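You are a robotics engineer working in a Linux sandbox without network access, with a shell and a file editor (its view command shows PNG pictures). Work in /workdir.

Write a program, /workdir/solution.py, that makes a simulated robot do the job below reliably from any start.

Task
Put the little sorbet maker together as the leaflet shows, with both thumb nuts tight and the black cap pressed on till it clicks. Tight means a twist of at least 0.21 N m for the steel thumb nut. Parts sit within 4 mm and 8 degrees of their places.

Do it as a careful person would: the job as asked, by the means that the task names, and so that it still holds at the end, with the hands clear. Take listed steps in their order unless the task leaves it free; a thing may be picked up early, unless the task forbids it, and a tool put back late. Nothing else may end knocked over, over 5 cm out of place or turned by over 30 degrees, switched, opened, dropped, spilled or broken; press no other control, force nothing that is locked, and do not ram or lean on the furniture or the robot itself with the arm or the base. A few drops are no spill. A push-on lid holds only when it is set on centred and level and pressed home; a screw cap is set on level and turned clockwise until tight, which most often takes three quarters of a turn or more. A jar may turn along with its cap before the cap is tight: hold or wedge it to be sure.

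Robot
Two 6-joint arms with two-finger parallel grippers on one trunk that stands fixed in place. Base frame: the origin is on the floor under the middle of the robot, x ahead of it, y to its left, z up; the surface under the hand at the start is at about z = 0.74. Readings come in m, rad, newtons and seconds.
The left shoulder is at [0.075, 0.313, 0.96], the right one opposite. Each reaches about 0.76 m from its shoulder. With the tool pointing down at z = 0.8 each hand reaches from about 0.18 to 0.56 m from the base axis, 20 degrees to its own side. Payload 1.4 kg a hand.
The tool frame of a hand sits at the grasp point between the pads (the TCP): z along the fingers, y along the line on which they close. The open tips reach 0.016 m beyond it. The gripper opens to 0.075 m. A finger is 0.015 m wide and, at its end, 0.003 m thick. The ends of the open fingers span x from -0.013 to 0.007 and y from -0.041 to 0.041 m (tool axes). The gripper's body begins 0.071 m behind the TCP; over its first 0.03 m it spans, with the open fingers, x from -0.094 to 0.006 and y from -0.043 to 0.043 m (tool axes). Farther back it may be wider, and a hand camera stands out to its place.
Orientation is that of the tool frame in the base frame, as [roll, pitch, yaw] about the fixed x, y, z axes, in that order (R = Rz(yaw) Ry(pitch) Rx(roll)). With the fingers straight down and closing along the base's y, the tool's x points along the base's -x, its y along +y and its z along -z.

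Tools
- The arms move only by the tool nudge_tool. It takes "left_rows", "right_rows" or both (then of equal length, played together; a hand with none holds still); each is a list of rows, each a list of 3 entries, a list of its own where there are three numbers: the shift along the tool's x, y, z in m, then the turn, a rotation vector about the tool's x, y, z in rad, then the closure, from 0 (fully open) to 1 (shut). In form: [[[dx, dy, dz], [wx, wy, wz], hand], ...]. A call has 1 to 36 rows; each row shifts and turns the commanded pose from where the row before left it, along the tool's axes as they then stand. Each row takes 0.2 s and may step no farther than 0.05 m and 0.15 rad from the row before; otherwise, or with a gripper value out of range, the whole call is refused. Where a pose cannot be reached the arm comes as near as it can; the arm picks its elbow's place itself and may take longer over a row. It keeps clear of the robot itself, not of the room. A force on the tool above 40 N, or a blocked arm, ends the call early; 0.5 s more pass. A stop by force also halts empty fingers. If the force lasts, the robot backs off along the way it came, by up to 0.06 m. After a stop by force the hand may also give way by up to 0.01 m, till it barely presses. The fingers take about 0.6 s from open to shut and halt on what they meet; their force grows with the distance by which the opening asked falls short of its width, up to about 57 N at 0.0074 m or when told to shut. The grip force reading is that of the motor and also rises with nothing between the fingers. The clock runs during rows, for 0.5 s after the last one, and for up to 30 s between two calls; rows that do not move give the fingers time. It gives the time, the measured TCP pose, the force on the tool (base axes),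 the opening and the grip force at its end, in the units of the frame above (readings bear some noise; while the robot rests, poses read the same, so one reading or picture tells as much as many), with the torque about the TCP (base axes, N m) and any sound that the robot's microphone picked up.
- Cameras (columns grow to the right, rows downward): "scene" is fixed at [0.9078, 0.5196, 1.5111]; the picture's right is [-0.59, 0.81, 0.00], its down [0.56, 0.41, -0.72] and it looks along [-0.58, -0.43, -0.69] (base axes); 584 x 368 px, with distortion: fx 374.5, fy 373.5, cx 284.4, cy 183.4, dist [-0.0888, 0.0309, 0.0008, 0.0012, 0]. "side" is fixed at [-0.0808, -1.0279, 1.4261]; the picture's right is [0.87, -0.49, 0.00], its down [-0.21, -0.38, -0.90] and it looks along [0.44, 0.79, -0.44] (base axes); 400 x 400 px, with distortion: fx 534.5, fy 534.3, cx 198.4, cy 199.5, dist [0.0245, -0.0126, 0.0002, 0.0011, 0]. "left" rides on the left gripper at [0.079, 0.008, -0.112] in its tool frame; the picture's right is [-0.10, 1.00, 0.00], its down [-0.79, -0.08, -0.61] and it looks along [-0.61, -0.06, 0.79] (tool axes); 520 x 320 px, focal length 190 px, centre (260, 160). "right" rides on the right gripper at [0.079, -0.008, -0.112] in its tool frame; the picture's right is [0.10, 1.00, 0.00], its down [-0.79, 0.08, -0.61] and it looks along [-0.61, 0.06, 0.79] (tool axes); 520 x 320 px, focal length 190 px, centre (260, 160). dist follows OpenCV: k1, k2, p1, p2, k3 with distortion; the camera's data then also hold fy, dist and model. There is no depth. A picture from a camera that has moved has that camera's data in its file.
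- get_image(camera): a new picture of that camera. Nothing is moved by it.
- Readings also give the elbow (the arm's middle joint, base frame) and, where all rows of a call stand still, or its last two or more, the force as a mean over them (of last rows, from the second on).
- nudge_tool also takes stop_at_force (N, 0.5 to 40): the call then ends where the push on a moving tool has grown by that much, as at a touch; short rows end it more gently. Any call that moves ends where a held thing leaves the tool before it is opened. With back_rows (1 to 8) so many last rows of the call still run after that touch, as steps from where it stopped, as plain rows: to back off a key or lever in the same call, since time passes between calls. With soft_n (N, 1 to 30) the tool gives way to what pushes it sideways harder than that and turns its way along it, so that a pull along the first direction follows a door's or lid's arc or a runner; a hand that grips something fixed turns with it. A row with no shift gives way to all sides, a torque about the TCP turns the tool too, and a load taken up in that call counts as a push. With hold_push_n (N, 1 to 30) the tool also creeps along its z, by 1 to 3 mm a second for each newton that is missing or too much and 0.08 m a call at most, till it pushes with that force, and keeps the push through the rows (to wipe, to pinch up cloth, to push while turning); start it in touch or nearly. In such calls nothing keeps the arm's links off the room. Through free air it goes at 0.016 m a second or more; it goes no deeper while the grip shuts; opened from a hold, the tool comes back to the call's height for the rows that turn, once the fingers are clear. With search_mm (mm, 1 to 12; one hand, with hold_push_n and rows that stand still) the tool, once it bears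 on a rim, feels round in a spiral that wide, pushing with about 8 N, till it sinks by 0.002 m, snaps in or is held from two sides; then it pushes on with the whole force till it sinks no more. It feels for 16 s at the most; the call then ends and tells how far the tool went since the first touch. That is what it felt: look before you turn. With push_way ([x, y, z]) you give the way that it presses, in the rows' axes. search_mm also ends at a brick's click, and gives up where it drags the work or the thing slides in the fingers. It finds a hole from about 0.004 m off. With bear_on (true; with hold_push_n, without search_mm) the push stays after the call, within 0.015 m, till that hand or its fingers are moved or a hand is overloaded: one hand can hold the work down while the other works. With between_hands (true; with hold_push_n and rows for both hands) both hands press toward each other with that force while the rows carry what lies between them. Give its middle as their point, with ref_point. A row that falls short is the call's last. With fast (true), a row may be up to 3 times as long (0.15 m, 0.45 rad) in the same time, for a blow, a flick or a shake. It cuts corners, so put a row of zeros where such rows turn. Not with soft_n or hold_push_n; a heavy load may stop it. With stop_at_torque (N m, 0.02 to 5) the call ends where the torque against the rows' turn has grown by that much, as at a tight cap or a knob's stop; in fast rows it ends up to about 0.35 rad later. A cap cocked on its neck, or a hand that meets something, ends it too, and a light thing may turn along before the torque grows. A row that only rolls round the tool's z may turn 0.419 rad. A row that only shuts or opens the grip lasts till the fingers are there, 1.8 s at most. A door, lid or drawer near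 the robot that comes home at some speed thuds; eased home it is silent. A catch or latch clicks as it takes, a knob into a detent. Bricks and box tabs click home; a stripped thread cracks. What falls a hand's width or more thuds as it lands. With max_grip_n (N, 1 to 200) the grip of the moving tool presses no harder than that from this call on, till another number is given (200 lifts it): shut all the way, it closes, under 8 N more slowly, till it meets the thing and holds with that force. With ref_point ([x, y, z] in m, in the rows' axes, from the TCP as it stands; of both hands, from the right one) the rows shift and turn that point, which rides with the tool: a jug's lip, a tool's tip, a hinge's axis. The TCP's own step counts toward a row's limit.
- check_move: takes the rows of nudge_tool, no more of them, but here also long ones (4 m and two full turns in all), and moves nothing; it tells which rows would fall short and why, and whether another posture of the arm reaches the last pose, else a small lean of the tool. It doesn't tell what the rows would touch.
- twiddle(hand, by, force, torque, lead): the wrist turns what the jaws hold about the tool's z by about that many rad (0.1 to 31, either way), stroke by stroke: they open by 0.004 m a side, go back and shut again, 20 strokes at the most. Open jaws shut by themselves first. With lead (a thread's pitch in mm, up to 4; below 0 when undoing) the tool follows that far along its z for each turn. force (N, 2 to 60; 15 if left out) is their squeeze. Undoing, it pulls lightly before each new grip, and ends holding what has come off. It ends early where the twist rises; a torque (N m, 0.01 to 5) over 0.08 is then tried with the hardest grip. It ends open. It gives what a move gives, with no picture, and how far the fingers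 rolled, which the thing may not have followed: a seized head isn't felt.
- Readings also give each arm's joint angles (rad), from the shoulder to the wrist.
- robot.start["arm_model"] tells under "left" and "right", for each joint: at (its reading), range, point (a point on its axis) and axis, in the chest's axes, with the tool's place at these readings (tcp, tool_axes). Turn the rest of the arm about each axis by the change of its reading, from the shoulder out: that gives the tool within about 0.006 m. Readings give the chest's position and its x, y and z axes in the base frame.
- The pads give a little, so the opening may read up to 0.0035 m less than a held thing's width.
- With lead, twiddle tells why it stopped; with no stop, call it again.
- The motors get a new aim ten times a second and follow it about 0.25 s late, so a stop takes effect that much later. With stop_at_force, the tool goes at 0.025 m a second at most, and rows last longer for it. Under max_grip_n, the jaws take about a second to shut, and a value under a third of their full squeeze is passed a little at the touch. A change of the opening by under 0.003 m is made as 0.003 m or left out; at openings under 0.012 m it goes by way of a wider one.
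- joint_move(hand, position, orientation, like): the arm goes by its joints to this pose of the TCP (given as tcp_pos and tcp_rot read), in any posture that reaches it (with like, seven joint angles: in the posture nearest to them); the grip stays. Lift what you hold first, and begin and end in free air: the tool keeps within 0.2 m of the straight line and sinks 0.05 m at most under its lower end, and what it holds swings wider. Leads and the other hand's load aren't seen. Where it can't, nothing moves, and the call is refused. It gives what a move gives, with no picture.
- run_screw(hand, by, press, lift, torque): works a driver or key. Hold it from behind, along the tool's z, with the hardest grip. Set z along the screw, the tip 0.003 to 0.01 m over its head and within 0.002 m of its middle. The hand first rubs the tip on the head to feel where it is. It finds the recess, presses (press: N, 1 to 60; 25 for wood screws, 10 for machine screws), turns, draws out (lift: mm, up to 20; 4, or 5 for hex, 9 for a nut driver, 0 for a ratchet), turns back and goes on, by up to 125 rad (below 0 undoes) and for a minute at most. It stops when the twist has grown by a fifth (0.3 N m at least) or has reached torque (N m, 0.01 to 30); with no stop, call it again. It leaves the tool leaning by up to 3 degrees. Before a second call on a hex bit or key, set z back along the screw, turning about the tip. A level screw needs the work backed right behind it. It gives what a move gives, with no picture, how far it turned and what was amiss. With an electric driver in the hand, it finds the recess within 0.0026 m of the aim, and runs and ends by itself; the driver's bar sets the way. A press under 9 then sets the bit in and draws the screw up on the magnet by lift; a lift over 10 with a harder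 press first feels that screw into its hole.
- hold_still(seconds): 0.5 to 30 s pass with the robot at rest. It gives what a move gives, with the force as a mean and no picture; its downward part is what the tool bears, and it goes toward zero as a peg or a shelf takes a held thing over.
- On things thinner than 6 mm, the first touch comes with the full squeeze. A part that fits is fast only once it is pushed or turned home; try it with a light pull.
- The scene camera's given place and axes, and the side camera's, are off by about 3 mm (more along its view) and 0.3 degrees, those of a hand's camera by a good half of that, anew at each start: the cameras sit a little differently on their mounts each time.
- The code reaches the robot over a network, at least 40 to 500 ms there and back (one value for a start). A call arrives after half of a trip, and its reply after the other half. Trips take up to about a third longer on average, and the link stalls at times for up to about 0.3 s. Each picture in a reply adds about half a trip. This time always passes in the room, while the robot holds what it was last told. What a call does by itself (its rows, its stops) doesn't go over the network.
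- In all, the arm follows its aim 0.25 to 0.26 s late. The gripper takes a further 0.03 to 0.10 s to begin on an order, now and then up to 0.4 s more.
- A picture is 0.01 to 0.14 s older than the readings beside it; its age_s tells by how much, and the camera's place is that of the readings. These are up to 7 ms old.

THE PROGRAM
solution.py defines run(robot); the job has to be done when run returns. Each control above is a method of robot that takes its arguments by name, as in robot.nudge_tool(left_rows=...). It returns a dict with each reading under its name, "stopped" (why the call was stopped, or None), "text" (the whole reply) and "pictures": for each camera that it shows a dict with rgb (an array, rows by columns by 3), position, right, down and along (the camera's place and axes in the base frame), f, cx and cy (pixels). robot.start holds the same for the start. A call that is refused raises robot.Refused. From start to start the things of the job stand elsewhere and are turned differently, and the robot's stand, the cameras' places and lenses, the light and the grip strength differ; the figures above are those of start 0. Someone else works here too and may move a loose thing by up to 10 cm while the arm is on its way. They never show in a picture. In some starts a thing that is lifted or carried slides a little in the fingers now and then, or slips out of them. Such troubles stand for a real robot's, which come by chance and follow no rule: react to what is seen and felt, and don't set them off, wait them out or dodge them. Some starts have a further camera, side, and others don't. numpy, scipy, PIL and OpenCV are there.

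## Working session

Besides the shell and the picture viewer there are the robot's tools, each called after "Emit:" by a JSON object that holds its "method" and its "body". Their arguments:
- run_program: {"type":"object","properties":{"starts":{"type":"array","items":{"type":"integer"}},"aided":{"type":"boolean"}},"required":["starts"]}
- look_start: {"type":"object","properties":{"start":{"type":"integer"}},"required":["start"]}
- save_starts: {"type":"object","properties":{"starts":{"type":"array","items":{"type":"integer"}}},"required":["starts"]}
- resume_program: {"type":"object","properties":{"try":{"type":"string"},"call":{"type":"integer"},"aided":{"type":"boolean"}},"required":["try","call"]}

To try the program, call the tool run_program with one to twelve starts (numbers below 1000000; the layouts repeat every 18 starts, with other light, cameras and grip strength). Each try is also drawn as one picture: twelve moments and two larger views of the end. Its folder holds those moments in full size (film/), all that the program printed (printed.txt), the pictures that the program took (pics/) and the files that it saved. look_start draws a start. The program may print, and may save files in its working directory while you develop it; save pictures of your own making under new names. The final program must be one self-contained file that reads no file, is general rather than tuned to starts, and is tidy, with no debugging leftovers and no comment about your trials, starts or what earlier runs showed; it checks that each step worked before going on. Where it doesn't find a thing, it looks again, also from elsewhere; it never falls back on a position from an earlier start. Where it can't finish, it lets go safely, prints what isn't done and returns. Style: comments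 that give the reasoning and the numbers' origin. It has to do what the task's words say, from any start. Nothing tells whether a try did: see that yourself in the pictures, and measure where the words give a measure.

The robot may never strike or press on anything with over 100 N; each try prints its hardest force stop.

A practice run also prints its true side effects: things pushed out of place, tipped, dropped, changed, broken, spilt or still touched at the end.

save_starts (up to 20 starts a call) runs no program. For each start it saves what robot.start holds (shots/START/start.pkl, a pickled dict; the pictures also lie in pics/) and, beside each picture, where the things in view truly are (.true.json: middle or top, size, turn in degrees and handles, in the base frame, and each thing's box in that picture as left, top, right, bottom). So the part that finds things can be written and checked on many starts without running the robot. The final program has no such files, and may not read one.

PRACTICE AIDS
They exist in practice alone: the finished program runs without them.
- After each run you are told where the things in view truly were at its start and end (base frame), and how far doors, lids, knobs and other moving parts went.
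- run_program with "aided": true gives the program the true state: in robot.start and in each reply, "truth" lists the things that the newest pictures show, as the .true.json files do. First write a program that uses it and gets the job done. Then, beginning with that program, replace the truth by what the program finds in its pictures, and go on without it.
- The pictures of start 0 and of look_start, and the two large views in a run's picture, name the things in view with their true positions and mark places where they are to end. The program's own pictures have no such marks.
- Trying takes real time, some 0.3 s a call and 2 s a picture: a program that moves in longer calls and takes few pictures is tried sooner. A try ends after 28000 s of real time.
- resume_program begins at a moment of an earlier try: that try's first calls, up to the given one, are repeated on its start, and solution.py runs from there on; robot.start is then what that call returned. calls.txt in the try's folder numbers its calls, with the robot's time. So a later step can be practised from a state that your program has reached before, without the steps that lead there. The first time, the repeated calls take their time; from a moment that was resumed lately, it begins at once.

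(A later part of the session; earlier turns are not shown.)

```bash
cd /workdir && cat src/h_plan.py src/i_grasp.py
```

```text
# ----------------------------------------------------------------------------
# Keeping clear of things. The arm is a set of balls: rows of x, y, z, radius.
# ----------------------------------------------------------------------------
FAR = 0.04          # clearance beyond this is not told apart
# The trunk's beam, its mast and the two arms' feet, as check_move shows them, with 8 mm to spare.
TRUNK = Shape("trunk").slab((-300, 158), (-545, 545), (0, 860)).slab((-200, -10), (-85, 85), (0, 2000))
for _y in (-300, 300):
    TRUNK.slab((0, 116), (_y - 56, _y + 56), (800, 1008))
WRIST_MOTOR = np.outer([0.035, 0.064], EZ)     # the motor of the wrist's yaw stands out along its axis
OTHER_ARM_GAP = 0.04    # the robot stops an arm that comes this near the other


def hand_balls(opening):
    """The fingers as points, then the gripper's body, its motor and the camera on its rod (tool frame)."""
    balls = []
    for z in np.r_[16, 11, 6, 0, -7:-70:-10.3] * MM:
        x0, x1, thick = (np.interp(-z, -FINGER[:, 0], FINGER[:, k]) for k in (1, 2, 3))
        # Far from the tips an error in the hand's lean tells more, so they get some room.
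        balls += [[x, side * (opening / 2 + y), z, max(-0.06 * z, 0)] for side in (1, -1) for y in (0, thick)
                  for x in np.linspace(x0, x1, 2 + int((x1 - x0) / 0.016))]
    balls += [[x, y, -0.087, 0.023] for x in np.linspace(-0.078, -0.006, 4) for y in (-0.028, 0, 0.028)]
    balls += [[-0.044, 0, z, 0.038] for z in (-0.115, -0.14, -0.166)]
    balls += [[x, 0, -0.125, 0.014] for x in (0, 0.02, 0.04, 0.06)] + [[0.084, 0, -0.12, 0.026]]
    return np.array(balls)


def link_centres(frames, first, count):
    """Points along the link that starts at a joint."""
    share = np.linspace(0, 1, count)[:, None]
    return frames[..., first, None, :3, 3] * (1 - share) + frames[..., first + 1, None, :3, 3] * share


def arm_balls(frames, hand):
    """Centres and radii of the hand's balls and then of the wrist's, the forearm's and the upper arm's."""
    links = [apply(frames[..., 4, :, :], WRIST_MOTOR), link_centres(frames, 3, 3), link_centres(frames, 2, 8),
             link_centres(frames, 1, 8)]
    return np.concatenate([apply(frames[..., 6, :, :], hand[:, :3])] + links, -2), np.r_[hand[:, 3], [0.042] * 21]


def gap_to(bodies, centres, radii, table=True):
    """The least gap between balls (..., n, 3) and bodies or the table."""
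    gaps = np.minimum(centres[..., 2] - TABLE * table - radii, FAR)
    reach = np.broadcast_to(radii, gaps.shape)
    for body in bodies:
        back = inv(body.pose)
        own = (centres.reshape(-1, 3) @ back[:3, :3].T + back[:3, 3]).reshape(centres.shape)
        near = np.maximum(body.shape.low - own, own - body.shape.high).max(-1) < reach + FAR
        if near.any():
            gaps[near] = np.minimum(gaps[near], body.shape.distance(own[near]) - reach[near])
    return gaps.min(-1)


class Room:
    """The space that one arm has, among some bodies and the other arm in some postures."""

    def __init__(self, arm, bodies, opening, carried=None, other=None):
        self.arm, self.bodies = arm, bodies
        self.hand = hand_balls(opening)
        if carried is not None:
            self.hand = np.vstack([np.c_[carried, np.zeros(len(carried))], self.hand])
        self.other = other

    def gap(self, q):
        """Clearance (m) of each posture in q; below zero where it collides."""
        q = np.atleast_2d(q)
        if len(q) == 0:
            return np.zeros(0)
        centres, radii = arm_balls(self.arm.true_frames(q, 0.0), self.hand)
        gaps = gap_to(self.bodies, centres[:, :-8], (radii + 0.005 * (radii > 0.01))[:-8])
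        # The robot judges its own body by its readings.
        frames = joint_frames(self.arm.side, q)
        centres = arm_balls(frames, self.hand)[0]
        gaps = np.minimum(gaps, gap_to([Body(TRUNK, np.eye(4))], centres[:, :-8], radii[:-8]) + 0.008)
        # Only the hand's outlying parts can meet the own arm.
        tips = np.linalg.norm(self.hand[:, :3] - [-0.044, 0, -0.166], axis=1) > 0.11
        some = np.flatnonzero(tips)[::-3]
        own = norm(centres[:, some, None] - centres[:, None, -16:]) - radii[some, None] - radii[-16:]
        gaps = np.minimum(gaps, own.min((1, 2)))
        if self.other is not None:
            some = np.flatnonzero((radii > 0.01) | (np.arange(len(radii)) % 8 == 0))
            low, high = centres.min((0, 1)) - 0.15, centres.max((0, 1)) + 0.15
            for centre, radius in zip(*self.other):
                if np.all((centre > low) & (centre < high)):
                    apart = (norm(centres[:, some] - centre) - radii[some]).min(1) - radius
                    gaps = np.minimum(gaps, apart - OTHER_ARM_GAP + 0.005)
        return gaps

    def route(self, start, goal, rng, wanted=0.018):
        """Joint corners of a clear way, by two random trees grown toward each other."""
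        ends = np.array([start, goal])
        end_gaps = self.gap(ends)

        def clear(a, b):
            # Near a tight start or goal the way may be as tight as they are.
            path = np.linspace(a, b, 2 + int(np.abs(b - a).max() / 0.025))
            needed = (end_gaps - 0.002 + 0.03 * np.abs(path[:, None] - ends).max(2)).min(1)
            return np.all(self.gap(path) >= np.minimum(needed, wanted))

        if clear(start, goal):
            return [goal]
        trees = [[[start]], [[goal]]]   # each node is kept as the way that leads to it
        for attempt in range(1500):
            mine, theirs = trees[attempt % 2], trees[1 - attempt % 2]
            sample_q = np.clip(start + rng.random() * (goal - start) + rng.normal(0, 0.45, 6), Q_MIN + 0.1, Q_MAX - 0.1)
            way = min(mine, key=lambda w: norm(w[-1] - sample_q))
            q = way[-1] + (sample_q - way[-1]) * min(1, rng.uniform(0.15, 0.7) / norm(sample_q - way[-1]))
            if not clear(way[-1], q):
                continue
            mine.append(way + [q])
            rest = min(theirs, key=lambda w: norm(w[-1] - q))
            if clear(q, rest[-1]):
                corners = mine[-1] + rest[::-1] if attempt % 2 == 0 else rest + mine[-1][::-1]
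                short = [0]
                while short[-1] < len(corners) - 1:
                    short.append(next(k for k in range(len(corners) - 1, short[-1], -1)
                                      if k == short[-1] + 1 or clear(corners[short[-1]], corners[k])))
                return [corners[k] for k in short[1:]]
        raise Trouble("no clear way was found")


# ----------------------------------------------------------------------------
# Choosing how to take a part, so that the same hold also lets it be set down.
# ----------------------------------------------------------------------------
# The fingers open by this much more than the part is wide; the second is for tight places, at a cost.
SLACKS = ((0.016, 0.0), (0.009, 2.0))
LIFT = 0.036    # lifts the fingertips, which reach 16 mm beyond the TCP, 20 mm clear


def symmetries(shape):
    return spin(2, np.arange(shape.folds or 24) * 2 * np.pi / (shape.folds or 24))


@functools.cache
def holds(shape):
    """For each pinch: its width, the hand's poses in the part's frame, and their costs."""
    found = []
    for centre, axis, width, cost in shape.pinches:
        across = EZ if abs(axis[2]) < 0.5 else EX
        frames = [make_pose(centre, np.c_[np.cross(y, across), y, across]) for y in (axis, -axis)]
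        # The finger narrows to its tip, so the deeper the part sits the better; its middle is at x = -2.5 mm.
        leans, depths = (a.ravel() for a in np.meshgrid(np.arange(0, 360, 6) * DEG, np.arange(1, 14, 3) * MM))
        hands = np.concatenate([frame @ spin(1, leans) @ shift(np.c_[0 * depths + 2.5 * MM, 0 * depths, -depths])
                                for frame in frames])
        costs = cost + np.tile(depths / 0.008, 2) ** 2
        # Nothing but the pads may touch the part; inside the can they do so with their edges.
        balls, aloft = hand_balls(width + (0.016 if shape is CAN else 0.006)), shift(0, 0, 1)
        free = gap_to([Body(shape, aloft)], apply(aloft @ hands, balls[:, :3]), balls[:, 3]) > 0.002
        found.append((width, hands[free], costs[free]))
    return found


def way_in(hands):
    """The direction from which open fingers come: as upright as it can be along the pads."""
    y = hands[..., :3, 1]
    return unit(EZ - y * y[..., 2:])


def stance_cost(room, hands, lifts):
    """How awkward it is to have the hand at each pose, and lifted from it by each of lifts; inf if it cannot be."""
    costs = np.where((hands[:, 2, 2] < -0.1) & (np.abs(hands[:, 2, 1]) < 0.6), 3 * hands[:, 2, 1] ** 2, np.inf)
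    postures = []
    for lift in [np.zeros((len(hands), 3)), *lifts]:
        fine = np.flatnonzero(np.isfinite(costs))
        q = np.zeros((len(hands), 6))
        if len(fine):
            q[fine] = room.arm.solve(shift(np.broadcast_to(lift, (len(hands), 3))[fine]) @ hands[fine])
        spare = joint_room(q)
        costs += np.where(spare > 0.05, (0.1 / np.maximum(spare, 0.05)) ** 2, np.inf) / (1 + len(lifts))
        postures.append(q)
    for q, least in zip(postures, [1.5 * MM] + [4 * MM] * len(lifts)):
        fine = np.flatnonzero(np.isfinite(costs))
        for part in np.array_split(fine, len(fine) // 300 + 1) if len(fine) else ():
            gaps = room.gap(q[part])
            costs[part] += np.where(gaps > least, (2 * least / np.maximum(gaps, least)) ** 2, np.inf)
    return costs


@dataclasses.dataclass
class Move:
    """One way to carry a part."""
    cost: float = np.inf
    arm: Arm = None
    body: Body = None
    width: float = 0.0          # of the part between the fingers
    opening: float = 0.0
    hand: np.ndarray = None     # the hand's pose in the part's frame
    goal: np.ndarray = None     # the pose that the part is to have
    stroke: float = 0.0         # how far the hand can turn the part clockwise from there


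def hover_height(body, hands):
    """How far to lift the hand till its fingers are 20 mm clear of the part."""
    return np.maximum(apply(body.pose, body.shape.points)[:, 2].max() - hands[..., 2, 3], 0) + LIFT


def setting_costs(room, hands, goals, rise, screw):
    """For each hand and goal: the cost of bringing the part there from rise (m) above, and the stroke if it is screwed.

    A stroke is a whole number of a nut's flats, with room for one more heading to tighten it. Short ones cost more,
    as more of them are needed.
    """
    costs = stance_cost(room, (goals @ hands[:, None]).reshape(-1, 4, 4), [rise * EZ]).reshape(len(hands), -1)
    if not screw:
        return costs, np.zeros(costs.shape)
    flats = np.arange(1, 4)
    strokes = [np.mean([np.roll(costs, k, 1) for k in range(n * len(goals) // 6 + 2)], 0) + 6 / n for n in flats]
    return np.min(strokes, 0), 60 * DEG * flats[np.argmin(strokes, 0)]


def plan_move(arms, room_for, body, lift, goals, rise, screw=False):
    """The least awkward move that lifts body by lift (m) and brings it to one of the goals."""
    best, turns = Move(), symmetries(body.shape)
    for (slack, tight), (width, hands, costs), arm in itertools.product(SLACKS, holds(body.shape), arms):
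        hands, costs = hands[costs + tight < best.cost], costs[costs + tight < best.cost] + tight
        if len(hands) == 0:
            continue
        room = room_for(arm, width + slack, without=[body])
        taking = (body.pose @ turns @ hands[:, None]).reshape(-1, 4, 4)
        lifts = [way_in(taking) * hover_height(body, taking)[:, None]] + ([lift * EZ] if lift > LIFT else [])
        taking = stance_cost(room, taking, lifts).reshape(len(hands), -1)
        fine = costs + taking.min(1) < best.cost
        if not fine.any():
            continue
        hands, costs, taking = hands[fine], costs[fine], taking[fine]
        setting, strokes = setting_costs(room, hands, goals, rise, screw)
        costs = costs + taking.min(1) + setting.min(1)
        k = costs.argmin()
        if costs[k] < best.cost:
            turn, goal = turns[taking[k].argmin()], setting[k].argmin()
            best = Move(costs[k], arm, body, width, width + slack, turn @ hands[k], goals[goal] @ inv(turn), strokes[k, goal])
    return best


def resting_pose(shape):
    """How a shape stands on the table at x = y = 0; the crank's arm sinks till its end touches."""
    lean = spin(1, (9 if shape is CRANK else 0) * DEG)
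    return shift(0, 0, TABLE - apply(lean, shape.points)[:, 2].min()) @ lean


def free_spots(shape, bench, others):
    """Lists of poses in which shape can be set down on the table, one list for each of a few handy spots."""
    # The table's near edge is 0.25 m before the bench's origin.
    edge = max(bench.position[0] - 0.235, 0.17)
    places = grid([0.1, 0.45, 0], 0.025) + [edge + 0.13, 0, 0]
    handy = norm(np.c_[places[:, 0] - 0.34, 0.5 * (np.abs(places[:, 1]) - 0.15)])
    turns = spin(2, np.arange(24) * 15 * DEG) @ shift(-shape.middle * [1, 1, 0]) @ resting_pose(shape)
    skin, taken = shape.skin(), []
    for place in places[np.argsort(handy)]:
        if all(norm(place - old) > 0.07 for old in taken):
            poses = shift(place) @ turns
            points = apply(poses, skin)
            free = (gap_to(others, points, 0.0, table=False) > 0.03) & (points[..., 0].min(1) > edge)
            if free.any():
                taken.append(place)
                yield poses[free]
```

```bash
cd /workdir && cat src/j_scene.py rec.py t9.py devlib.py dev.py sub.py build.sh tmp/r2.py
```

```text
# ----------------------------------------------------------------------------
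# The scene: moving about in it, looking at it and keeping track of its things.
# ----------------------------------------------------------------------------
# Postures of the left arm (the right one mirrors them). The survey's were picked so that their pictures cover
# the table and together pin down the arm's errors; the hand stays above everything that can stand there.
MIRROR = {"left": np.ones(6), "right": np.array([-1, 1, 1, 1, -1, -1])}
PARK = np.array([0.95, -0.15, 0.1, 1.2, 0.0, 0.0])
SURVEY = np.array([[-0.05, 0.08, 0.03, 1.38, -0.26, 0.05], [-0.44, 0.17, 0.22, 1.28, 0.86, 0.44],
                   [-0.60, 0.31, 0.04, 1.35, 0.68, 1.42], [-0.55, 0.59, -0.57, 0.98, -0.44, 1.59],
                   [-0.27, -0.47, 0.69, 0.72, 0.39, 1.47], [-0.24, -0.79, 0.28, 1.32, -0.11, 1.43],
                   [-0.18, -0.59, 0.72, 0.73, -0.01, -0.35], [-0.86, 0.73, -0.97, 1.37, 0.21, 0.02],
                   [-0.81, 0.50, -0.44, 1.25, 0.03, -0.63], [-0.76, 0.32, -0.21, 1.28, -0.11, -1.09],
                   [-0.30, -0.14, 0.82, -0.17, -0.79, -1.19], [0.82, 0.38, -0.07, 1.38, -0.67, -1.46]])
# Before anything is found: as high as the tallest part, and as the leaflets beyond x = 0.52 m.
UNSEEN = Body(Shape("unseen").slab((180, 900), (-800, 800), (700, 945)).slab((520, 900), (-800, 800), (700, 1010)),
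              np.eye(4))


# The part of the table on which things may lie (x, y).
AREA = np.array([0.19, -0.6]), np.array([0.66, 0.6])
# A part that seems to lean by less than this (degrees) stands upright; small parts' fits are the least sure.
LEAST_LEAN = {PAIL: 5, CAN: 5, DASHER: 5, LID: 5, BRIDGE: 2, NUT: 8, CAP: 10}


def arm_as_body(arm):
    """What an arm hides from the other hand's camera."""
    frames, cube = arm.frames, grid([1, 1, 1], 1)
    shape = Shape("arm").slab((-82, -6), (-36, 36), (-210, -105)).slab((-6, 108), (-24, 24), (-146, -96))
    for corners in gripper_corners(arm.opening):
        shape.block((corners[:, None] + 1.5 * MM * cube).reshape(-1, 3))
    joints = np.vstack([frames[2:5, :3, 3], apply(frames[4], WRIST_MOTOR[1])])
    for link in itertools.pairwise(apply(inv(frames[6]), joints)):
        shape.block((np.array(link)[:, None] + 0.033 * cube).reshape(-1, 3))
    return Body(shape, frames[6])


def set_upright(body):
    if tilt(body.pose) < LEAST_LEAN.get(body.shape, 0) * DEG:
        middle = shift(body.shape.middle)
        body.pose = upright((body.pose @ middle)[:3, 3], heading(body.pose)) @ inv(middle)


def slab(centre, reach, top):
    """A square of the table's space in which something may stand."""
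    return Body(Shape("slab").slab(*[(-reach / MM, reach / MM)] * 2, (0, top / MM)), shift(*centre[:2], 0))


def top_of(bodies):
    return max(apply(body.pose, body.shape.points)[:, 2].max() for body in bodies)


def align(view, body, others, reach=0.012):
    """The shift across the line of sight that puts body's edges on those in the picture."""
    sight = unit(apply(body.pose, body.shape.middle) - view.camera[:3, 3])
    right = unit(np.cross(view.camera[:3, 1], sight))
    pose, _ = search([view], body.shape, [body.pose], grid([reach] * 2, 0.7 * MM) @ [right, np.cross(sight, right)], others)
    return pose[:3, 3] - body.position


def register(view, bodies, others=()):
    """Correct a camera's pose by bodies whose places are known; far from the survey's postures it is some mm off."""
    shown = [visible_edges(view, body, [*bodies, *others])[3].sum() for body in bodies]
    if max(shown) > 60:
        view.set_camera(shift(-align(view, bodies[np.argmax(shown)], [*bodies, *others])) @ view.camera)
    fixed = [Body(body.shape, body.pose, [1e-5] * 6) for body in bodies]
    view.spread = LOOSE_VIEW
    view.set_camera(*fit([view], fixed, others, (4, 3, 2, 1.5, 1), trust=0.1))


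class Scene:
    def __init__(self, robot):
        self.robot = robot
        self.arms = [Arm(robot, side) for side in SHOULDER]
        self.rng = np.random.default_rng(0)
        self.things = []
        self.assembled = []         # the pail and what is in it or on it
        self.hazards = [UNSEEN]     # where something may stand that has not been found
        self.last_view = {}

    def other(self, arm):
        return self.arms[arm is self.arms[0]]

    def part(self, shape):
        return next(body for body in self.things if body.shape is shape)

    def but(self, *bodies):
        """All other things, with the held ones where the hands now have them."""
        for arm in self.arms:
            if arm.held:
                arm.held.pose = arm.pose @ arm.grip
        return [body for body in self.things if body not in bodies]

    def room(self, arm, opening=None, without=(), postures=()):
        """The space for arm with the fingers at opening; the other arm may also take these postures."""
        other = self.other(arm)
        centres, radii = arm_balls(joint_frames(other.side, np.array([other.q, *postures])), hand_balls(other.opening))
        big = radii > 0.01
        return Room(arm, self.but(arm.held, *without) + self.hazards, arm.opening if opening is None else opening,
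                    apply(arm.grip, arm.held.shape.skin()) if arm.held and arm.held not in without else None,
                    (centres[:, big].reshape(-1, 3), np.tile(radii[big], len(centres))))

    def ceiling(self):
        """The height of the tallest thing that stands loose."""
        return top_of(self.but(self.part(BENCH), *(arm.held for arm in self.arms)))

    def overhead(self, arm, q):
        """Postures over q in which the hand and its load are above all loose things, the least changed first."""
        room, frames = self.room(arm), arm.true_frames(q, 0.0)
        across = frames[1, :3, 1]
        changes = sorted(itertools.product(range(-5, 6), range(3)), key=lambda change: np.hypot(*change))
        hands = np.array([moved(frames[6], np.r_[0.06 * back * np.cross(EZ, across), 10 * DEG * lean * across])
                          for lean, back in changes])
        lowest = (apply(hands, room.hand[:, :3])[..., 2] - room.hand[:, 3]).min(1)
        hands[:, 2, 3] += np.maximum(self.ceiling() + 0.02 - lowest, 0)
        postures = arm.solve(hands)
        postures = postures[joint_room(postures) > 0.05]
        return postures[room.gap(postures) > 0.012]

    def go(self, arm, *stops):
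        """Go through postures by clear ways; between the inner ones, above all loose things."""
        corners = [arm.goal]
        for k, q in enumerate(stops):
            room = self.room(arm)
            if 0 < k < len(stops) - 1:
                room.bodies.append(slab([0.98, 0], 0.8, self.ceiling()))
            if np.abs(q - corners[-1]).max() > 0.002:
                corners += room.route(corners[-1], q, self.rng)
        stopped = arm.glide(corners[1:])
        if stopped or np.abs(arm.goal - arm.q).max() > 0.08:
            arm.relax()
            raise Trouble(f"the {arm.side} arm did not get where it was sent ({stopped})")
        arm.learn()

    def travel(self, arm, q):
        """Go up, across and down to q, as someone may have moved a thing into any lower way."""
        self.go(arm, *([*self.overhead(arm, end), end][0] for end in (arm.goal, q)), q)

    def park(self, arm):
        if np.abs(arm.goal - PARK * MIRROR[arm.side]).max() > 0.01:
            self.travel(arm, PARK * MIRROR[arm.side])
            arm.resync()

    def look(self, arm):
        view = self.last_view[arm] = View(arm, self.robot.get_image(camera=arm.side)["pictures"][arm.side])
        view.blockers = [arm_as_body(self.other(arm))]
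        arm.q = view.q
        return view

    def imagine(self, arm, q):
        """The view that the arm's camera would have in a posture; it has no picture."""
        view = copy.copy(self.last_view[arm])
        view.q, view.colour, view.spread = q, None, VIEW_SPREAD
        view.place(np.zeros(6))
        return view

    def lookouts(self, arm, centre, room, count):
        """Views that the arm's camera could have of centre, from postures drawn at random."""
        # The wrist is bent no farther than in the survey, where the calibration holds.
        q = self.rng.uniform([-1.5, -1.0, -1.0, -0.4, -1.0, -1.7], [1.5, 1.3, 1.2, 1.42, 1.0, 1.7], (30000, 6))
        x, y, z = apply(inv(forward(arm.side, q) @ arm.mount()), centre[None])[:, 0].T
        # The gripper covers the picture's lower middle.
        q = q[(z > 0.13) & (z < 0.36) & (np.abs(x) < 0.6 * z) & (y < -0.1 * z) & (y > -0.6 * z)][:500]
        views, blockers = [self.imagine(arm, posture) for posture in q[room.gap(q) > 0.02][:count]], [arm_as_body(self.other(arm))]
        for view in views:
            view.blockers = blockers
        return views

    def shift_with(self, body, pose):
        """Give body a new pose; the pail takes all that is in it along."""
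        body.pose = pose
        for each in self.assembled:
            if each.base is body:
                each.pose = pose @ each.expected

    def sighted(self, views, body):
        """Fit a thing anew to close views, if they show enough of it."""
        others = self.but(body)
        pose, _ = search(views, body.shape, [body.pose], grid([0.01, 0.01, 0], 0.5 * MM), others)
        lean = 0.004 if tilt(body.pose) < 0.02 else 0.04
        new = Body(body.shape, pose, [0.003, 0.003, 0.0015, lean, lean, 0.08])
        fit(views, [new], others, trust=0.2)
        print('  sighted', body.shape.name, fmt(difference(new.pose, body.pose)), round(new.score, 2), round(new.seen))  #dbg
        record(views, [new], others)  #dbg
        if new.seen > 12 + 100 * norm(body.shape.high - body.shape.low):
            if new.score < 0.45:
                body.lost = True
                raise Trouble(f"the {body.shape.name} is not where it was")
            set_upright(new)
            self.shift_with(body, new.pose)

    def approach(self, arm, q, body):
        """Look down from over q, to see that body and the tall things near it are still where they were."""
        options, shown = [*self.overhead(arm, q), q][:20], []
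        for posture in options:
            view = self.imagine(arm, posture)
            view.blockers = [Body(arm.held.shape, view.tool @ arm.grip)] if arm.held else []
            shown.append(visible_edges(view, body, self.but(body, arm.held))[3].sum())
        self.travel(arm, options[np.argmax(shown >= 0.6 * np.max(shown))])
        view = self.look(arm)
        self.sighted([view], body)
        for thing in self.but(body, arm.held, *self.assembled[1:]):
            if thing.shape in (PAIL, CAN, DASHER) and norm(thing.position - body.position) < 0.3:
                self.sighted([view], thing)
        return view

    def look_over(self, low, high, count, views, known):
        """Take count more pictures of a part of the table, each of what the others have shown least."""
        middle = np.r_[(low + high) / 2, TABLE + 0.012]
        cells = middle + grid(np.r_[(high - low) / 2, 0], max(0.02, (high - low).max() / 30))

        def shown(view):
            away = view.camera[:3, 3] - cells
            return in_sight(view, cells, known) * np.sqrt(np.abs(unit(away)[:, 2])) * np.minimum(0.25 / norm(away), 1) ** 2

        for arm in self.arms:
            self.park(arm)
        taken, sight = [], 0.15 + sum(shown(view) for view in views) + np.zeros(len(cells))
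        options = [view for arm in self.arms if not arm.held for centre in cells[self.rng.choice(len(cells), 4)]
                   for view in self.lookouts(arm, centre, self.room(arm), 20)]
        gains = [shown(view) for view in options]
        for _ in range(min(count, len(options))):
            # Pictures from nearly the same place add little.
            fresh = [min([1] + [norm(view.camera[:3, 3] - old.camera[:3, 3]) / 0.12 for old in taken]) for view in options]
            k = np.argmax(np.log1p(gains / sight).sum(1) * fresh)
            sight += gains[k]
            taken.append(options[k])
        for arm in self.arms:
            for view in sorted((view for view in taken if view.arm is arm), key=lambda view: view.q[5]):
                self.park(self.other(arm))
                self.travel(arm, view.q)
                views.append(self.look(arm))
                register(views[-1], known)

    def locate(self, body):
        """Find a thing anew: where it was, then round there, then all over the table."""
        group = self.assembled if body.shape is PAIL else [body]
        others, centre, views = self.but(*group, *(arm.held for arm in self.arms)), body.position[:2], []
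        # Till it is found, the arms keep above all places that it may have been moved to.
        self.hazards = [slab(centre, 0.1 + norm((body.shape.high - body.shape.low)[:2]) / 2, top_of(group))]
        try:
            for reach, count in ((0.02, 3), (0.13, 4), (0.17, 4), (1.0, 12), (1.0, 12)):
                low, high = np.clip([centre - reach, centre + reach], *AREA)
                self.look_over(low, high, count, views, [other for other in others if not other.lost])
                found = refine(views, body.shape, body.pose, others, 0.012, 0.15)
                found.score *= min(1, 0.3 + tinted(views, found))
                if found.score < SURE[body.shape]:
                    found = find(Plan(views, *np.clip([low - 0.1, high + 0.1], *AREA)), body.shape, others)
                print('  locate', body.shape.name, reach, fmt(difference(found.pose, body.pose)), found.score)  #dbg
                record(views, [found], others)  #dbg
                if found.score > SURE[body.shape]:
                    set_upright(found)
                    twins = found.pose @ symmetries(body.shape)
                    self.shift_with(body, min(twins, key=lambda T: norm(difference(T, body.pose)[3:])))
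                    body.lost = False
                    return
        finally:
            self.hazards = []
        raise DeadEnd(f"the {body.shape.name} is nowhere to be seen")

    def survey(self):
        """Calibrate the arms and find the bench and all the parts."""
        for arm in self.arms:
            if arm.pose[2, 3] < 0.99:
                arm.follow(arm.straight(shift(0, 0, 1.0 - arm.pose[2, 3]) @ arm.target))
            self.go(arm, PARK * MIRROR[arm.side])
            arm.resync()
        views = []
        for arm in self.arms:
            for q in SURVEY:
                self.go(arm, q * MIRROR[arm.side])
                views.append(self.look(arm))
            self.go(arm, PARK * MIRROR[arm.side])
        tracks = calibrate(self.arms, views)
        plan, found = Plan(views, *AREA), []
        for shape in (BENCH, PAIL, CAN, LID, DASHER):
            found.append(find(plan, shape, found))
        level(self.arms, views, tracks, found)
        self.things, self.hazards, self.assembled = found, [], [found[1]]
        plan = Plan(views, *AREA)
        for shape in (BRIDGE, CRANK, CAP, NUT, NUT):
            self.things.append(find(plan, shape, self.things))
< truncated lines 284-317 >
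...,robot=None):
    class U(_pk.Unpickler):
        def persistent_load(s,p): return robot if p[0]=='robot' else _SH[p[1]] if p[0]=='shape' else _CL[p[1]]
    return U(open(path,'rb')).load()
def _light(v):
    v=copy.copy(v); v.field=v.tints=v.colour=None; return v
def record(views,bodies,others,cameras=None):
    if not _SHOTS: _SHOTS.append(open('shots.pks','wb')); _SHOTS.append(0)
    views=[_light(v) for v in views[-4:]]
    for v in views:
        v.arm=copy.copy(v.arm); v.arm.reply=v.arm.held=None; v.rgb=cv2.imencode('.png',v.rgb)[1]; v.clear=cv2.imencode('.png',v.clear)[1]
    _P(_SHOTS[0]).dump((views,bodies,others,cameras)); _SHOTS[0].flush(); _SHOTS[1]+=1
    _LOG[0].write('[%d]'%(_SHOTS[1]-1))
def checkpoint(job,tag,*more):
    job.calls=job.robot.n; job.more=more; keep=job.last_view; job.last_view={a:_light(v) for a,v in keep.items()}
    _P(open(f'state_{tag}.pkl','wb')).dump(job); job.last_view=keep
    print('== checkpoint',tag,'call',job.robot.n,'t',max(a.reply['t'] for a in job.arms),'real %.0f'%(_tm.time()-_T0))
def restore(robot,path):
    job=_load(path,robot); robot.n=job.calls
    return job
_T0=_tm.time()

def _tighten(self, arm, arc, angle):
    self.variant += 1
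    grip = [20, 200, 32][self.variant % 3]
    print('  tighten grip', grip, 'axis', fmt(arm.pose[:3, 2], 1))
    self.look(arm)
    arm.play_rows(arm.finger_rows(0), max_grip_n=grip)
    a0, o0 = angle(), arm.opening
    path = arc(a0 + 24 * DEG, 0.5 * DEG); path = path[:len(path) // 3 * 3].reshape(-1, 3, 6)
    rate = (path[-1, -1] - path[0, 0]) / (24 * DEG); top = 0
    for k, part in enumerate(path):
        stopped = arm.follow(part)
        work = (STIFFNESS * (arm.goal - arm.q)) @ rate; top = max(top, arm.torque[2])
        print('    tight %.1f %.1f work %.2f' % (1.5 * k + 1, (angle() - a0) / DEG, work), fmt(arm.goal - arm.q), 'tq', fmt(arm.torque), fmt(arm.force, 1), 'open', arm.opening, arm.reply[arm.side + '_grasp_force'])
        if k % 2: self.look(arm)
        if stopped or arm.opening > o0 + 0.0012 or work > 1.3: break
    arm.freeze(); arm.follow([arm.goal] * 2); self.look(arm)
    return stopped or work > 0.3 or arm.opening > o0 + 0.0012
Job.tighten = _tighten
def run(robot):
    robot=Recorder(robot); J=Job(robot)
    print(_os.getcwd()); J.variant=int(abs(robot.start['left_tcp_pos'][0])*1e4)
    try:
        J.survey(); checkpoint(J,'survey')
        for k,step in enumerate(STEPS):
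            try: J.do(step)
            except DeadEnd as t:
                print('FAILED',t)
                if step.shape is not NUT or any(a.held for a in J.arms): break
            checkpoint(J,f'{k}{step.shape.name}')
        for a in J.arms: J.park(a)
        J.look(J.arms[0])
    except Exception: print(_tb.format_exc())
from dev import *
import types,os
def arms_of(st):
    rb=types.SimpleNamespace(start=st); return {h:Arm(rb,h) for h in('left','right')}
def load9(path):
    st,log=pickle.load(open(path,'rb')); A=arms_of(st); V=[]
    for l in log:
        a=A[l['h']]
        if 'cmd' in l:
            a.read(l['r']); a.play=np.sign(l['cmd'][0]-np.array(l['r'][l['h']+'_joint angles'])[[0,1,3,4,5,6]])*([-1,1,1,1,1,-1] if l['h']=='left' else [1,1,1,1,-1,1])
        else: a.play=l['play']; a.opening=l['opening']
        v=View(a,l['pic']); v.tag=l.get('tag',''); v.l=l; V.append(v)
    return st,A,V
def calibrated(path,redo=False):
    st,A,V=load9(path); c=path.replace('log.pkl','cal.pkl')
    if redo or not os.path.exists(c):
        t=time.time();n=calibrate(list(A.values()),V,[find_features(v) for v in V]); print(path,time.time()-t,n)
        pickle.dump(([a.errors for a in A.values()],[v.rest for v in V]),open(c,'wb'))
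    e,r=pickle.load(open(c,'rb'))
    for a,x in zip(A.values(),e): a.errors=x
    for v,x in zip(V,r): v.rest=x; v.place(x)
    return st,A,V
def truth(st):
    tr={}
    for t in st['truth']: tr.setdefault(t['name'],[]).append(t)
    return tr
def overlay(view,bodies,scale=4,box=None,others=(),draw=True,pad=10,size=None):
    im=view.rgb[...,::-1]; P=[visible_edges(view,b,[o for o in (*bodies,*others) if o is not b])[1] for b in bodies]
    if box is None:
        a=np.vstack(P) if sum(map(len,P)) else np.array([[0,0],[519,319]]); lo=np.maximum(a.min(0)-pad,0).astype(int); hi=np.minimum(a.max(0)+pad,[520,320]).astype(int)
    else: lo,hi=np.array(box[:2]),np.array(box[2:])
    if size: scale=size/max(hi-lo)
    im=cv2.resize(im[lo[1]:hi[1],lo[0]:hi[0]],None,fx=scale,fy=scale,interpolation=cv2.INTER_CUBIC)
    if draw:
        for p,c in zip(P,[(255,0,255),(255,255,0),(0,255,255),(0,0,255)]*5):
            for u in (p-lo+0.5)*scale-0.5: cv2.circle(im,tuple(np.round(u*4).astype(int)),3,c,-1,cv2.LINE_AA,2)
    return cv2.rotate(im,cv2.ROTATE_180)
def montage(ims,cols,path='tmp/a.png'):
    H=max(i.shape[0] for i in ims);W=max(i.shape[1] for i in ims)
    ims=[cv2.copyMakeBorder(i,0,H-i.shape[0],0,W-i.shape[1],0) for i in ims]
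    while len(ims)%cols: ims.append(np.zeros_like(ims[0]))
    cv2.imwrite(path,np.vstack([np.hstack(ims[i:i+cols]) for i in range(0,len(ims),cols)]))
def crop(view,c,r,size=400):
    u,d=view.project(np.array(c)); k=r/d*view.f
    M=np.array([[-2*k/size,0,u[0]+k],[0,-2*k/size,u[1]+k]])
    return cv2.warpAffine(view.rgb[...,::-1],M,(size,size),flags=cv2.INTER_CUBIC|cv2.WARP_INVERSE_MAP)
def dimfit(views,maker,params,pose,free=None,reaches=(4,3,2,2,1.5,1.5,1,1,0.8,0.8,0.8),spread=None,others=(),sig=3.0,verbose=True):
    """fit pose + dimensions; maker(**params)->Shape"""
    params=dict(params); free=list(params) if free is None else free; p0=dict(params); n=len(free)
    spread=np.r_[[0.01]*3,[0.01,0.01,0.1]] if spread is None else np.array(spread)
    stiff=np.r_[spread,[sig]*n,np.tile(VIEW_SPREAD,len(views))]**-2.0
    rests=np.zeros((len(views),6)); pose0=pose
    for reach in reaches:
        S=maker(**params); H=np.diag(stiff); g=stiff*np.r_[difference(pose,pose0),[params[k]-p0[k] for k in free],rests.ravel()]
        Sd=[]
        for k in free:
            for d in (1e-3,-1e-3):
                s=maker(**{**params,k:params[k]+d})
                if len(s.points)==len(S.points): break
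            Sd.append((s,d))
        fo=to=0
        for k,v in enumerate(views):
            v.place(v.rest+rests[k]); b=Body(S,pose)
            pts,px,nr,w=visible_edges(v,b,others)
            if len(pts)==0: continue
            eye=apply(inv(pose),v.camera[:3,3]); allp=S.edges_from(eye)[0]
            from scipy.spatial import cKDTree
            idx=cKDTree(apply(pose,allp)).query(pts)[1]
            off,s=edge_offsets(v,px,nr,reach); fo+=w@(s*np.exp(-.5*(off/.7)**2)); to+=w.sum()
            w=w*s/(1+(off/reach)**2)**2/(0.5*reach)**2
            bp=(nr[:,None]@v.by_point(pts))[:,0]
            J=np.zeros((len(pts),len(stiff))); J[:,:3]=bp; J[:,3:6]=np.cross(pts-pose[:3,3],bp)
            for j,(sd,d) in enumerate(Sd):
                q=sd.edges_from(eye)[0]
                if len(q)==len(allp): J[:,6+j]=(((q-allp)[idx]/d@pose[:3,:3].T)*bp).sum(1)
            J[:,6+n+6*k:6+n+6*k+6]=np.c_[-bp,-np.cross(pts-v.camera[:3,3],bp)]
            H+=J.T*w@J; g-=J.T@(w*off)
        C=np.linalg.inv(H); st=-C@g; pose=moved(pose,st[:6])
        for j,k in enumerate(free): params[k]+=st[6+j]
        rests+=st[6+n:].reshape(-1,6)
    for k,v in enumerate(views): v.place(v.rest+rests[k])
    sd=np.sqrt(np.diag(C))
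    if verbose: print('pos',pose[:3,3],'yaw %.1f tilt %.1f score %.2f'%(heading(pose)/DEG,tilt(pose)/DEG,fo/to),' '.join('%s=%.2f(%.2f)'%(k,params[k],sd[6+j]) for j,k in enumerate(free)))
    return Body(maker(**params),pose),params
def ortho(V,z,x0,x1,y0,y1,step=0.001,n=None):
    X,Y=np.meshgrid(np.arange(x1,x0,-step),np.arange(y1,y0,-step),indexing='ij'); P=np.dstack([X,Y,0*X+z]); S=[]
    for v in V:
        px,d=v.project(P); ok=(sample(v.clear,px)>.99)&(d>0.05)&(d<0.55)
        if ok.mean()>0.05: S.append(np.where(ok[...,None],sample(v.rgb,px).astype(np.float32),np.nan))
    import warnings; warnings.simplefilter('ignore')
    return np.nan_to_num(np.nanmedian(S,0)).astype(np.uint8)[...,::-1].copy()
def layout(s):
    out={}
    for f in glob.glob(f'/workdir/shots/{s}/pics/*.true.json'):
        j=json.load(open(f)); j=j if isinstance(j,list) else j.get('things',j)
        for t in j:
            l=out.setdefault(t['name'],[])
            if not any(np.allclose(t['centre'],u['centre']) for u in l): l.append(t)
    return out
NAMES={'little sorbet pail':PAIL,'little cream can':CAN,'little dasher':DASHER,'can lid':LID,'iron bridge':BRIDGE,'little crank':CRANK,'steel thumb nut':NUT,'shaft cap':CAP}
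def middle(S): return (S.points.min(0)+S.points.max(0))/2 if S is not CAP else np.array([0,0,.01])
def sub(path,*pairs):
    s=open(path).read()
    for a,b in pairs:
        assert s.count(a)==1,(path,s.count(a),a); s=s.replace(a,b)
    open(path,'w').write(s)
def survey_of(run,stage='cal'):
    """Scene + calibrated survey views of a recorded run"""
    st,log=pickle.load(open(f'/workdir/runs/{run}/log.pkl','rb')); meta=pickle.load(open(f'/workdir/runs/{run}/views.pkl','rb'))
    S=Scene(types.SimpleNamespace(start=st)); A={a.side:a for a in S.arms}; V=[]; tr={}
    pics=[(r,log[i-1][2]) for i,(n,k,r) in enumerate(log) if n=='get_image']
    for (side,play,op),(r,before) in zip(meta,pics):
        a=A[side]; a.read(before); a.play,a.opening=play,op; V.append(View(a,r['pictures'][side]))
        for t in r.get('truth',[]):
            l=tr.setdefault(t['name'],[])
            if not any(np.allclose(t['centre'],u['centre'],atol=.003) for u in l): l.append(t)
    c=f'/workdir/runs/{run}/{stage}.pkl'
    if stage=='cal' and not os.path.exists(c):
        S.tracks=calibrate(S.arms,V[:24]); save_stage(run,stage,S,V)
    e,r,S.tracks,things=pickle.load(open(c,'rb'))
    for a in S.arms: a.skew=np.mean([v.skew for v in V if v.arm is a],0)
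    for v in V: v.q=v.arm.angles(v.reading)
    for a,x in zip(S.arms,e): a.errors=x.copy(); a.q=a.goal=PARK*MIRROR[a.side]; a.aim=forward(a.side,a.q)
    for v,x in zip(V,r): v.rest=x; v.place(x)
    S.things=[]; S.hazards=[]
    for n,P,sc in things: b=Body(SHAPES[n],P); b.score=sc; S.things.append(b)
    return S,V,tr
SHAPES={s.name:s for s in [BENCH,*NAMES.values()]}
def save_stage(run,stage,S,V):
    pickle.dump(([a.errors for a in S.arms],[v.rest for v in V],S.tracks,[(b.shape.name,b.pose,b.score) for b in S.things if b.shape.name!='unseen']),open(f'/workdir/runs/{run}/{stage}.pkl','wb'))
RUNS={int(p.split('start')[1]):os.path.basename(p) for p in glob.glob('/workdir/runs/01[123]_start*')}
RUNS=dict(sorted(RUNS.items()))
def tname(S): return [k for k in NAMES if NAMES[k] is S][0]
def miss(b,tr):
    d=[apply(b.pose,middle(b.shape))-t['centre'] for t in tr.get(tname(b.shape),[])]
    return min(d,key=norm) if d else np.ones(3)
def pmap(f,xs):
    import multiprocessing as mp
    cv2.setNumThreads(1)
    with mp.Pool(2) as p: return p.map(f,list(xs),1)
def _dev_unpickle(path,robot=None):
    SH={s.name:s for s in (BENCH,PAIL,CAN,DASHER,LID,BRIDGE,NUT,CRANK,CAP,UNSEEN.shape)}
    class U(pickle.Unpickler):
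        def persistent_load(s,p): return robot if p[0]=='robot' else SH[p[1]] if p[0]=='shape' else globals()[p[1]]
    return U(open(path,'rb')).load()
def revive(v):
    v.clear=np.uint8(v.clear>0)*np.uint8(255)
    smooth = cv2.GaussianBlur(v.rgb.astype(np.float32), (0, 0), 0.6)
    v.colour = cv2.cvtColor(smooth, cv2.COLOR_RGB2YCrCb) * np.float32([1, 1.5, 1.5])
    r, g, b = np.moveaxis(smooth, 2, 0)
    v.tints = np.uint8(255*np.clip(np.dstack([14 * (g - r) / (r + g + 20) - 0.7, 8 * (r - 2.2 * g) / (r + g + b + 20) - 0.25, 2.5 - smooth.max(2) / 35]), 0, 1))
    v.field = cv2.GaussianBlur(edge_field(v.colour, v.faint) * (v.clear>0)[..., None], (0, 0), 0.8)
def _stream(path,cls=pickle.Unpickler):
    f=open(path,'rb')
    while True:
        try: yield cls(f).load()
        except EOFError: return
class _U(pickle.Unpickler):
    def persistent_load(s,p): return None if p[0]=='robot' else {**SHAPES,'unseen':UNSEEN.shape}[p[1]] if p[0]=='shape' else globals()[p[1]]
def shots_of(run,which=None):
    out={}
    for k,s in enumerate(_stream(f'/workdir/runs/{run}/shots.pks',_U)):
        if which is None or (which(s) if callable(which) else k in which):
            for v in s[0]:
                v.rgb=cv2.imdecode(v.rgb,1); v.clear=cv2.imdecode(v.clear,0); revive(v)
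            out[k]=s
    return out
def log_of(run):
    L=list(_stream(f'/workdir/runs/{run}/log.pks')); return L[0],L[1:]
def state_of(run,tag,st=None):
    return _dev_unpickle(f'/workdir/runs/{run}/state_{tag}.pkl')
def views_of(J,log,lo,hi):
    """rebuild the Views of calls lo..hi (1-based) with the calibration of the checkpoint J"""
    A={a.side:a for a in J.arms}; V=[]; before=None
    for i,(n,k,r) in enumerate(log[:hi],1):
        if n!='get_image': before=r if isinstance(r,dict) else before
        elif i>=lo and k['camera'] in A:
            for a in A.values(): a.read({**before,'text':'','stopped':None})
            a=A[k['camera']]; a.play=np.zeros(6); v=View(a,r['pictures'][a.side]); v.blockers=[arm_as_body(J.other(a))]; v.call=i; v.truth=r.get('truth'); V.append(v)
    return V
import glob
for _f in sorted(glob.glob('/workdir/src/*.py')): exec(compile(open(_f).read(),_f,'exec'))
import pickle,sys,time,json
np.set_printoptions(precision=4, suppress=True, linewidth=170)
def sub(path,*pairs):
    s=open(path).read()
    for a,b in pairs:
        assert s.count(a)==1,(path,s.count(a),a); s=s.replace(a,b)
    open(path,'w').write(s)
def between(path,a,b,new):
    s=open(path).read(); assert s.count(a)==1,(path,s.count(a),a); i=s.index(a); j=s.index(b,i+1) if b else len(s)
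    open(path,'w').write(s[:i]+new+s[j:])
#!/bin/bash
# build.sh mains... : solution.py = src/*.py + mains
cat src/*.py "$@" > solution.py; python3 -m py_compile solution.py
import sys; sys.path.insert(0,'/workdir')
from devlib import *
# r2.py run:shot[:radius mm] ... -> tmp/a.png (plain | overlay) centred on the first body
ims=[]
for a in sys.argv[1:]:
    p=a.split(':'); run,k=p[0],int(p[1]); run=run if '_' in run else glob.glob(f'runs/*_start{run}')[-1][5:] if 0 else run
    views,bodies,others,cams=shots_of(run,[k])[k]
    for i,v in enumerate(views):
        if cams: v.camera=cams[i]
        b=bodies[0]; r=(float(p[2])*MM if len(p)>2 else max(norm(b.shape.high-b.shape.low)*.7,.03)); u,d=v.project(apply(b.pose,b.shape.middle)); kk=min(r/d*v.f,160)
        S=300; M=np.array([[-2*kk/S,0,u[0]+kk],[0,-2*kk/S,u[1]+kk]]); im=cv2.warpAffine(v.rgb[...,::-1],M,(S,S),flags=cv2.INTER_CUBIC|cv2.WARP_INVERSE_MAP); o=im.copy()
        for bb,c in zip(bodies,[(255,0,255)]+[(255,255,0),(0,255,255),(0,0,255)]*5):
            for q in visible_edges(v,bb,[x for x in (*bodies,*others) if x is not bb])[1]:
                cv2.circle(o,tuple(np.round((u+kk-q)*S/(2*kk)*4).astype(int)),4,c,-1,cv2.LINE_AA,2)
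        cv2.putText(im,'%s %d %.2f'%(run[-2:],k,b.score),(3,14),0,.45,(0,255,255)); ims+=[im,o]
montage(ims,6)
```

```bash
cd /workdir && tail -22 src/j_scene.py && head -30 rec.py && cat mock.py | head -120 && ls runs && df -h . | tail -1 && free -m && nproc
```

```text
                arm.follow(arm.straight(shift(0, 0, 1.0 - arm.pose[2, 3]) @ arm.target))
            self.go(arm, PARK * MIRROR[arm.side])
            arm.resync()
        views = []
        for arm in self.arms:
            for q in SURVEY:
                self.go(arm, q * MIRROR[arm.side])
                views.append(self.look(arm))
            self.go(arm, PARK * MIRROR[arm.side])
        tracks = calibrate(self.arms, views)
        plan, found = Plan(views, *AREA), []
        for shape in (BENCH, PAIL, CAN, LID, DASHER):
            found.append(find(plan, shape, found))
        level(self.arms, views, tracks, found)
        self.things, self.hazards, self.assembled = found, [], [found[1]]
        plan = Plan(views, *AREA)
        for shape in (BRIDGE, CRANK, CAP, NUT, NUT):
            self.things.append(find(plan, shape, self.things))
        for body in self.things:
            set_upright(body)
            print(body.shape.name, body.position.round(4), round(heading(body.pose) / DEG), round(tilt(body.pose) / DEG), round(body.score, 2))  #dbg
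            body.lost = body.score < SURE[body.shape] and body.shape is not BENCH


import pickle as _pk, time as _tm, traceback as _tb, os as _os, builtins as _bi
_LOG=[]; _SHOTS=[]
def print(*a,**k):
    if not _LOG: _LOG.append(open('log.txt','w',buffering=1))
    _bi.print(*a,**k,file=_LOG[0])
_PARTS={'little sorbet pail':'pail','little cream can':'can','little dasher':'dasher','can lid':'lid','iron bridge':'bridge','little crank':'crank','steel thumb nut':'nut','shaft cap':'cap'}
class Recorder:
    def __init__(s, robot): s._r=robot; s.start=robot.start; s.Refused=robot.Refused; s.n=0; s.known=set(); s.f=open('log.pks','wb'); _pk.dump(robot.start,s.f)
    def __getattr__(s, name):
        def call(**kw):
            try: r=getattr(s._r,name)(**kw)
            except s.Refused as e: print('REFUSED',name,e); raise
            s.n+=1; _pk.dump((name,kw,r),s.f); s.f.flush()
            if name=='get_image':
                for t in r.get('truth',[]):
                    key=(t['name'],tuple(t['centre']),t['yaw'],t['tilt'])
                    if t['name'] in _PARTS and key not in s.known:
                        s.known.add(key); print('      T',s.n,_PARTS[t['name']],t['centre'],t['yaw'],t['tilt'],t['foot_top_z'])
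            return r
        return call
_SH={s.name:s for s in (BENCH,PAIL,CAN,DASHER,LID,BRIDGE,NUT,CRANK,CAP,UNSEEN.shape)}
_CL={c.__name__:c for c in (Arm,Body,View,Move,Shape,Job,Fitting,Step)}
class _P(_pk.Pickler):
    def persistent_id(s,o):
        if isinstance(o,Recorder): return ('robot',)
        if isinstance(o,Shape) and _SH.get(o.name) is o: return ('shape',o.name)
        if isinstance(o,type) and _CL.get(o.__name__) is o: return ('class',o.__name__)
def _load(path,robot=None):
"""Kinematic stand-in for the robot, to run the job's logic offline: python3 mock.py main.py layout..."""
import os; os.environ['OMP_NUM_THREADS']=os.environ['OPENBLAS_NUM_THREADS']='1'
import sys; sys.path.insert(0,'/workdir')
import devlib, dev
from devlib import *
G=dev.__dict__
class Fake:
    Refused=ValueError
    def __init__(s,J):
        s.J=J; s.cmd={a.side:forward(a.side,a.q) for a in J.arms}; s.open={h:.075 for h in s.cmd}; s.t=0; s.calls=s.rows=s.pics=0; s.turn=0; s.start=None; s.width=.02; s.pushes=0; s.low=1
    def reply(s,stopped=None,text=''):
        r=dict(stopped=stopped,text=text,t=round(s.t,1))
        for a in s.J.arms:
            h=a.side; q=inverse(h,s.cmd[h]); assert joint_room(q)>-0.02,('out of reach',h,q)
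            q=q-a.bias-FRICTION_LAG*a.way+gravity_torque(joint_frames(h,q),a.load,np.zeros(5))/STIFFNESS
            if s.pushes and a.held: q=a.goal
            T=forward(h,q)
            r.update({h+'_tcp_pos':T[:3,3],h+'_tcp_rot':Rotation.from_matrix(T[:3,:3]).as_euler('xyz'),h+'_opening':s.open[h],h+'_ft_force':[0,0,0],h+'_ft_torque':[0,0,0],h+'_grasp_force':0,h+'_joint angles':[0]*7})
        return r
    def nudge_tool(s,left_rows=None,right_rows=None,stop_at_torque=None,**kw):
        h='left' if left_rows else 'right'; rows=left_rows or right_rows; assert 1<=len(rows)<=36; s.calls+=1; s.t+=.6
        arm=s.J.arms[h=='right']; s.pushes=s.pushes+1 if 'press' in [f.name for f in __import__('traceback').extract_stack()] else 0
        for d,w,c in rows:
            assert norm(np.array(d))<=.05 and norm(np.array(w))<=.15 and 0<=c<=1; s.rows+=1; s.t+=.2
            old=s.cmd[h]; s.cmd[h]=old@moved(np.eye(4),np.r_[d,w]); s.open[h]=max(.075*(1-c),s.width)
            if stop_at_torque:
                s.turn-=difference(s.cmd[h],old)[5]
                if s.turn>6.1*2*np.pi: s.turn-=.03; return s.reply('stopped: torque')
        return s.reply(text='click' if s.pushes==5 else '')
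    def joint_move(s,hand,position,orientation,like):
        s.calls+=1; s.t+=.9; s.cmd[hand]=make_pose(position,Rotation.from_euler('xyz',orientation).as_matrix()); return s.reply()
def one(s):
    S,V,tr=survey_of(RUNS[s],'lev'); J=Job.__new__(Job); J.__dict__.update(S.__dict__); R=J.robot=Fake(J); J.assembled=[J.part(PAIL)]; out=[]
    for a in J.arms: a.robot=R; a.skew=np.zeros(6); J.last_view[a]=[v for v in V if v.arm is a][0]; a.read(R.reply())
    def look(arm):
        R.pics+=1; v=J.imagine(arm,arm.q); v.opening=arm.opening; v.clear=cv2.erode(v.free_mask(4),np.ones((5,5)),borderValue=0); v.blockers=[arm_as_body(J.other(arm))]; J.last_view[arm]=v; return v
    J.look=look; G['search']=lambda views,shape,poses,shifts,others=():(poses[len(poses)//2],.5)
    G['print']=(lambda *a:out.append(' '.join(map(str,a)))) 
    g=J.grasp
    def grasp(move,mass): R.width=max(move.width-.001,.004); R.turn=0; g(move,mass)
    J.grasp=grasp; t0=time.process_time(); o=[]
    for step in STEPS:
        try: J.do(step); o.append(step.shape.name+' %.0f'%R.t)
        except DeadEnd as e: o.append('FAILED %s'%e); b=[b for b in J.things if b.shape is step.shape and b not in J.assembled][0]; b.base=J.part(PAIL); b.expected=step.seats[0]; b.spread=[1e-3]*6; b.pose=b.base.pose@b.expected; J.assembled.append(b)
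    open(f'tmp/mock{s}.txt','w').write('\n'.join(out))
    return '%2d '%s+' | '.join(o)+' calls %d rows %d pics %d cpu %.0f'%(R.calls,R.rows,R.pics,time.process_time()-t0)+''.join('\n     '+l for l in out if l.startswith('Trouble'))
if __name__=='__main__': print('\n'.join(pmap(one,[int(x) for x in sys.argv[1:]] or RUNS)))
002_start0
003_start0
004_start0
005_start0
005_start1
005_start16
005_start9
006_start1
007_start1
007_start2
008_start1
009_start12
009_start17
010_start1
011_start0
011_start2
012_start1
012_start3
012_start4
012_start5
012_start6
012_start7
012_start8
012_start9
013_start10
013_start11
013_start12
013_start13
013_start14
013_start15
013_start16
013_start17
014_start9
015_start9
016_start9
017_start1
017_start5
017_start7
017_start9
018_start1
018_start10
018_start12
018_start16
018_start2
018_start5
018_start7
018_start9
019_start19
019_start23
019_start25
019_start27
019_start28
019_start30
/dev/vda        252G  4.7G   77G   6% /
               total        used        free      shared  buff/cache   available
Mem:            3984         337        3393          13         483        3647
Swap:              0           0           0
2
```

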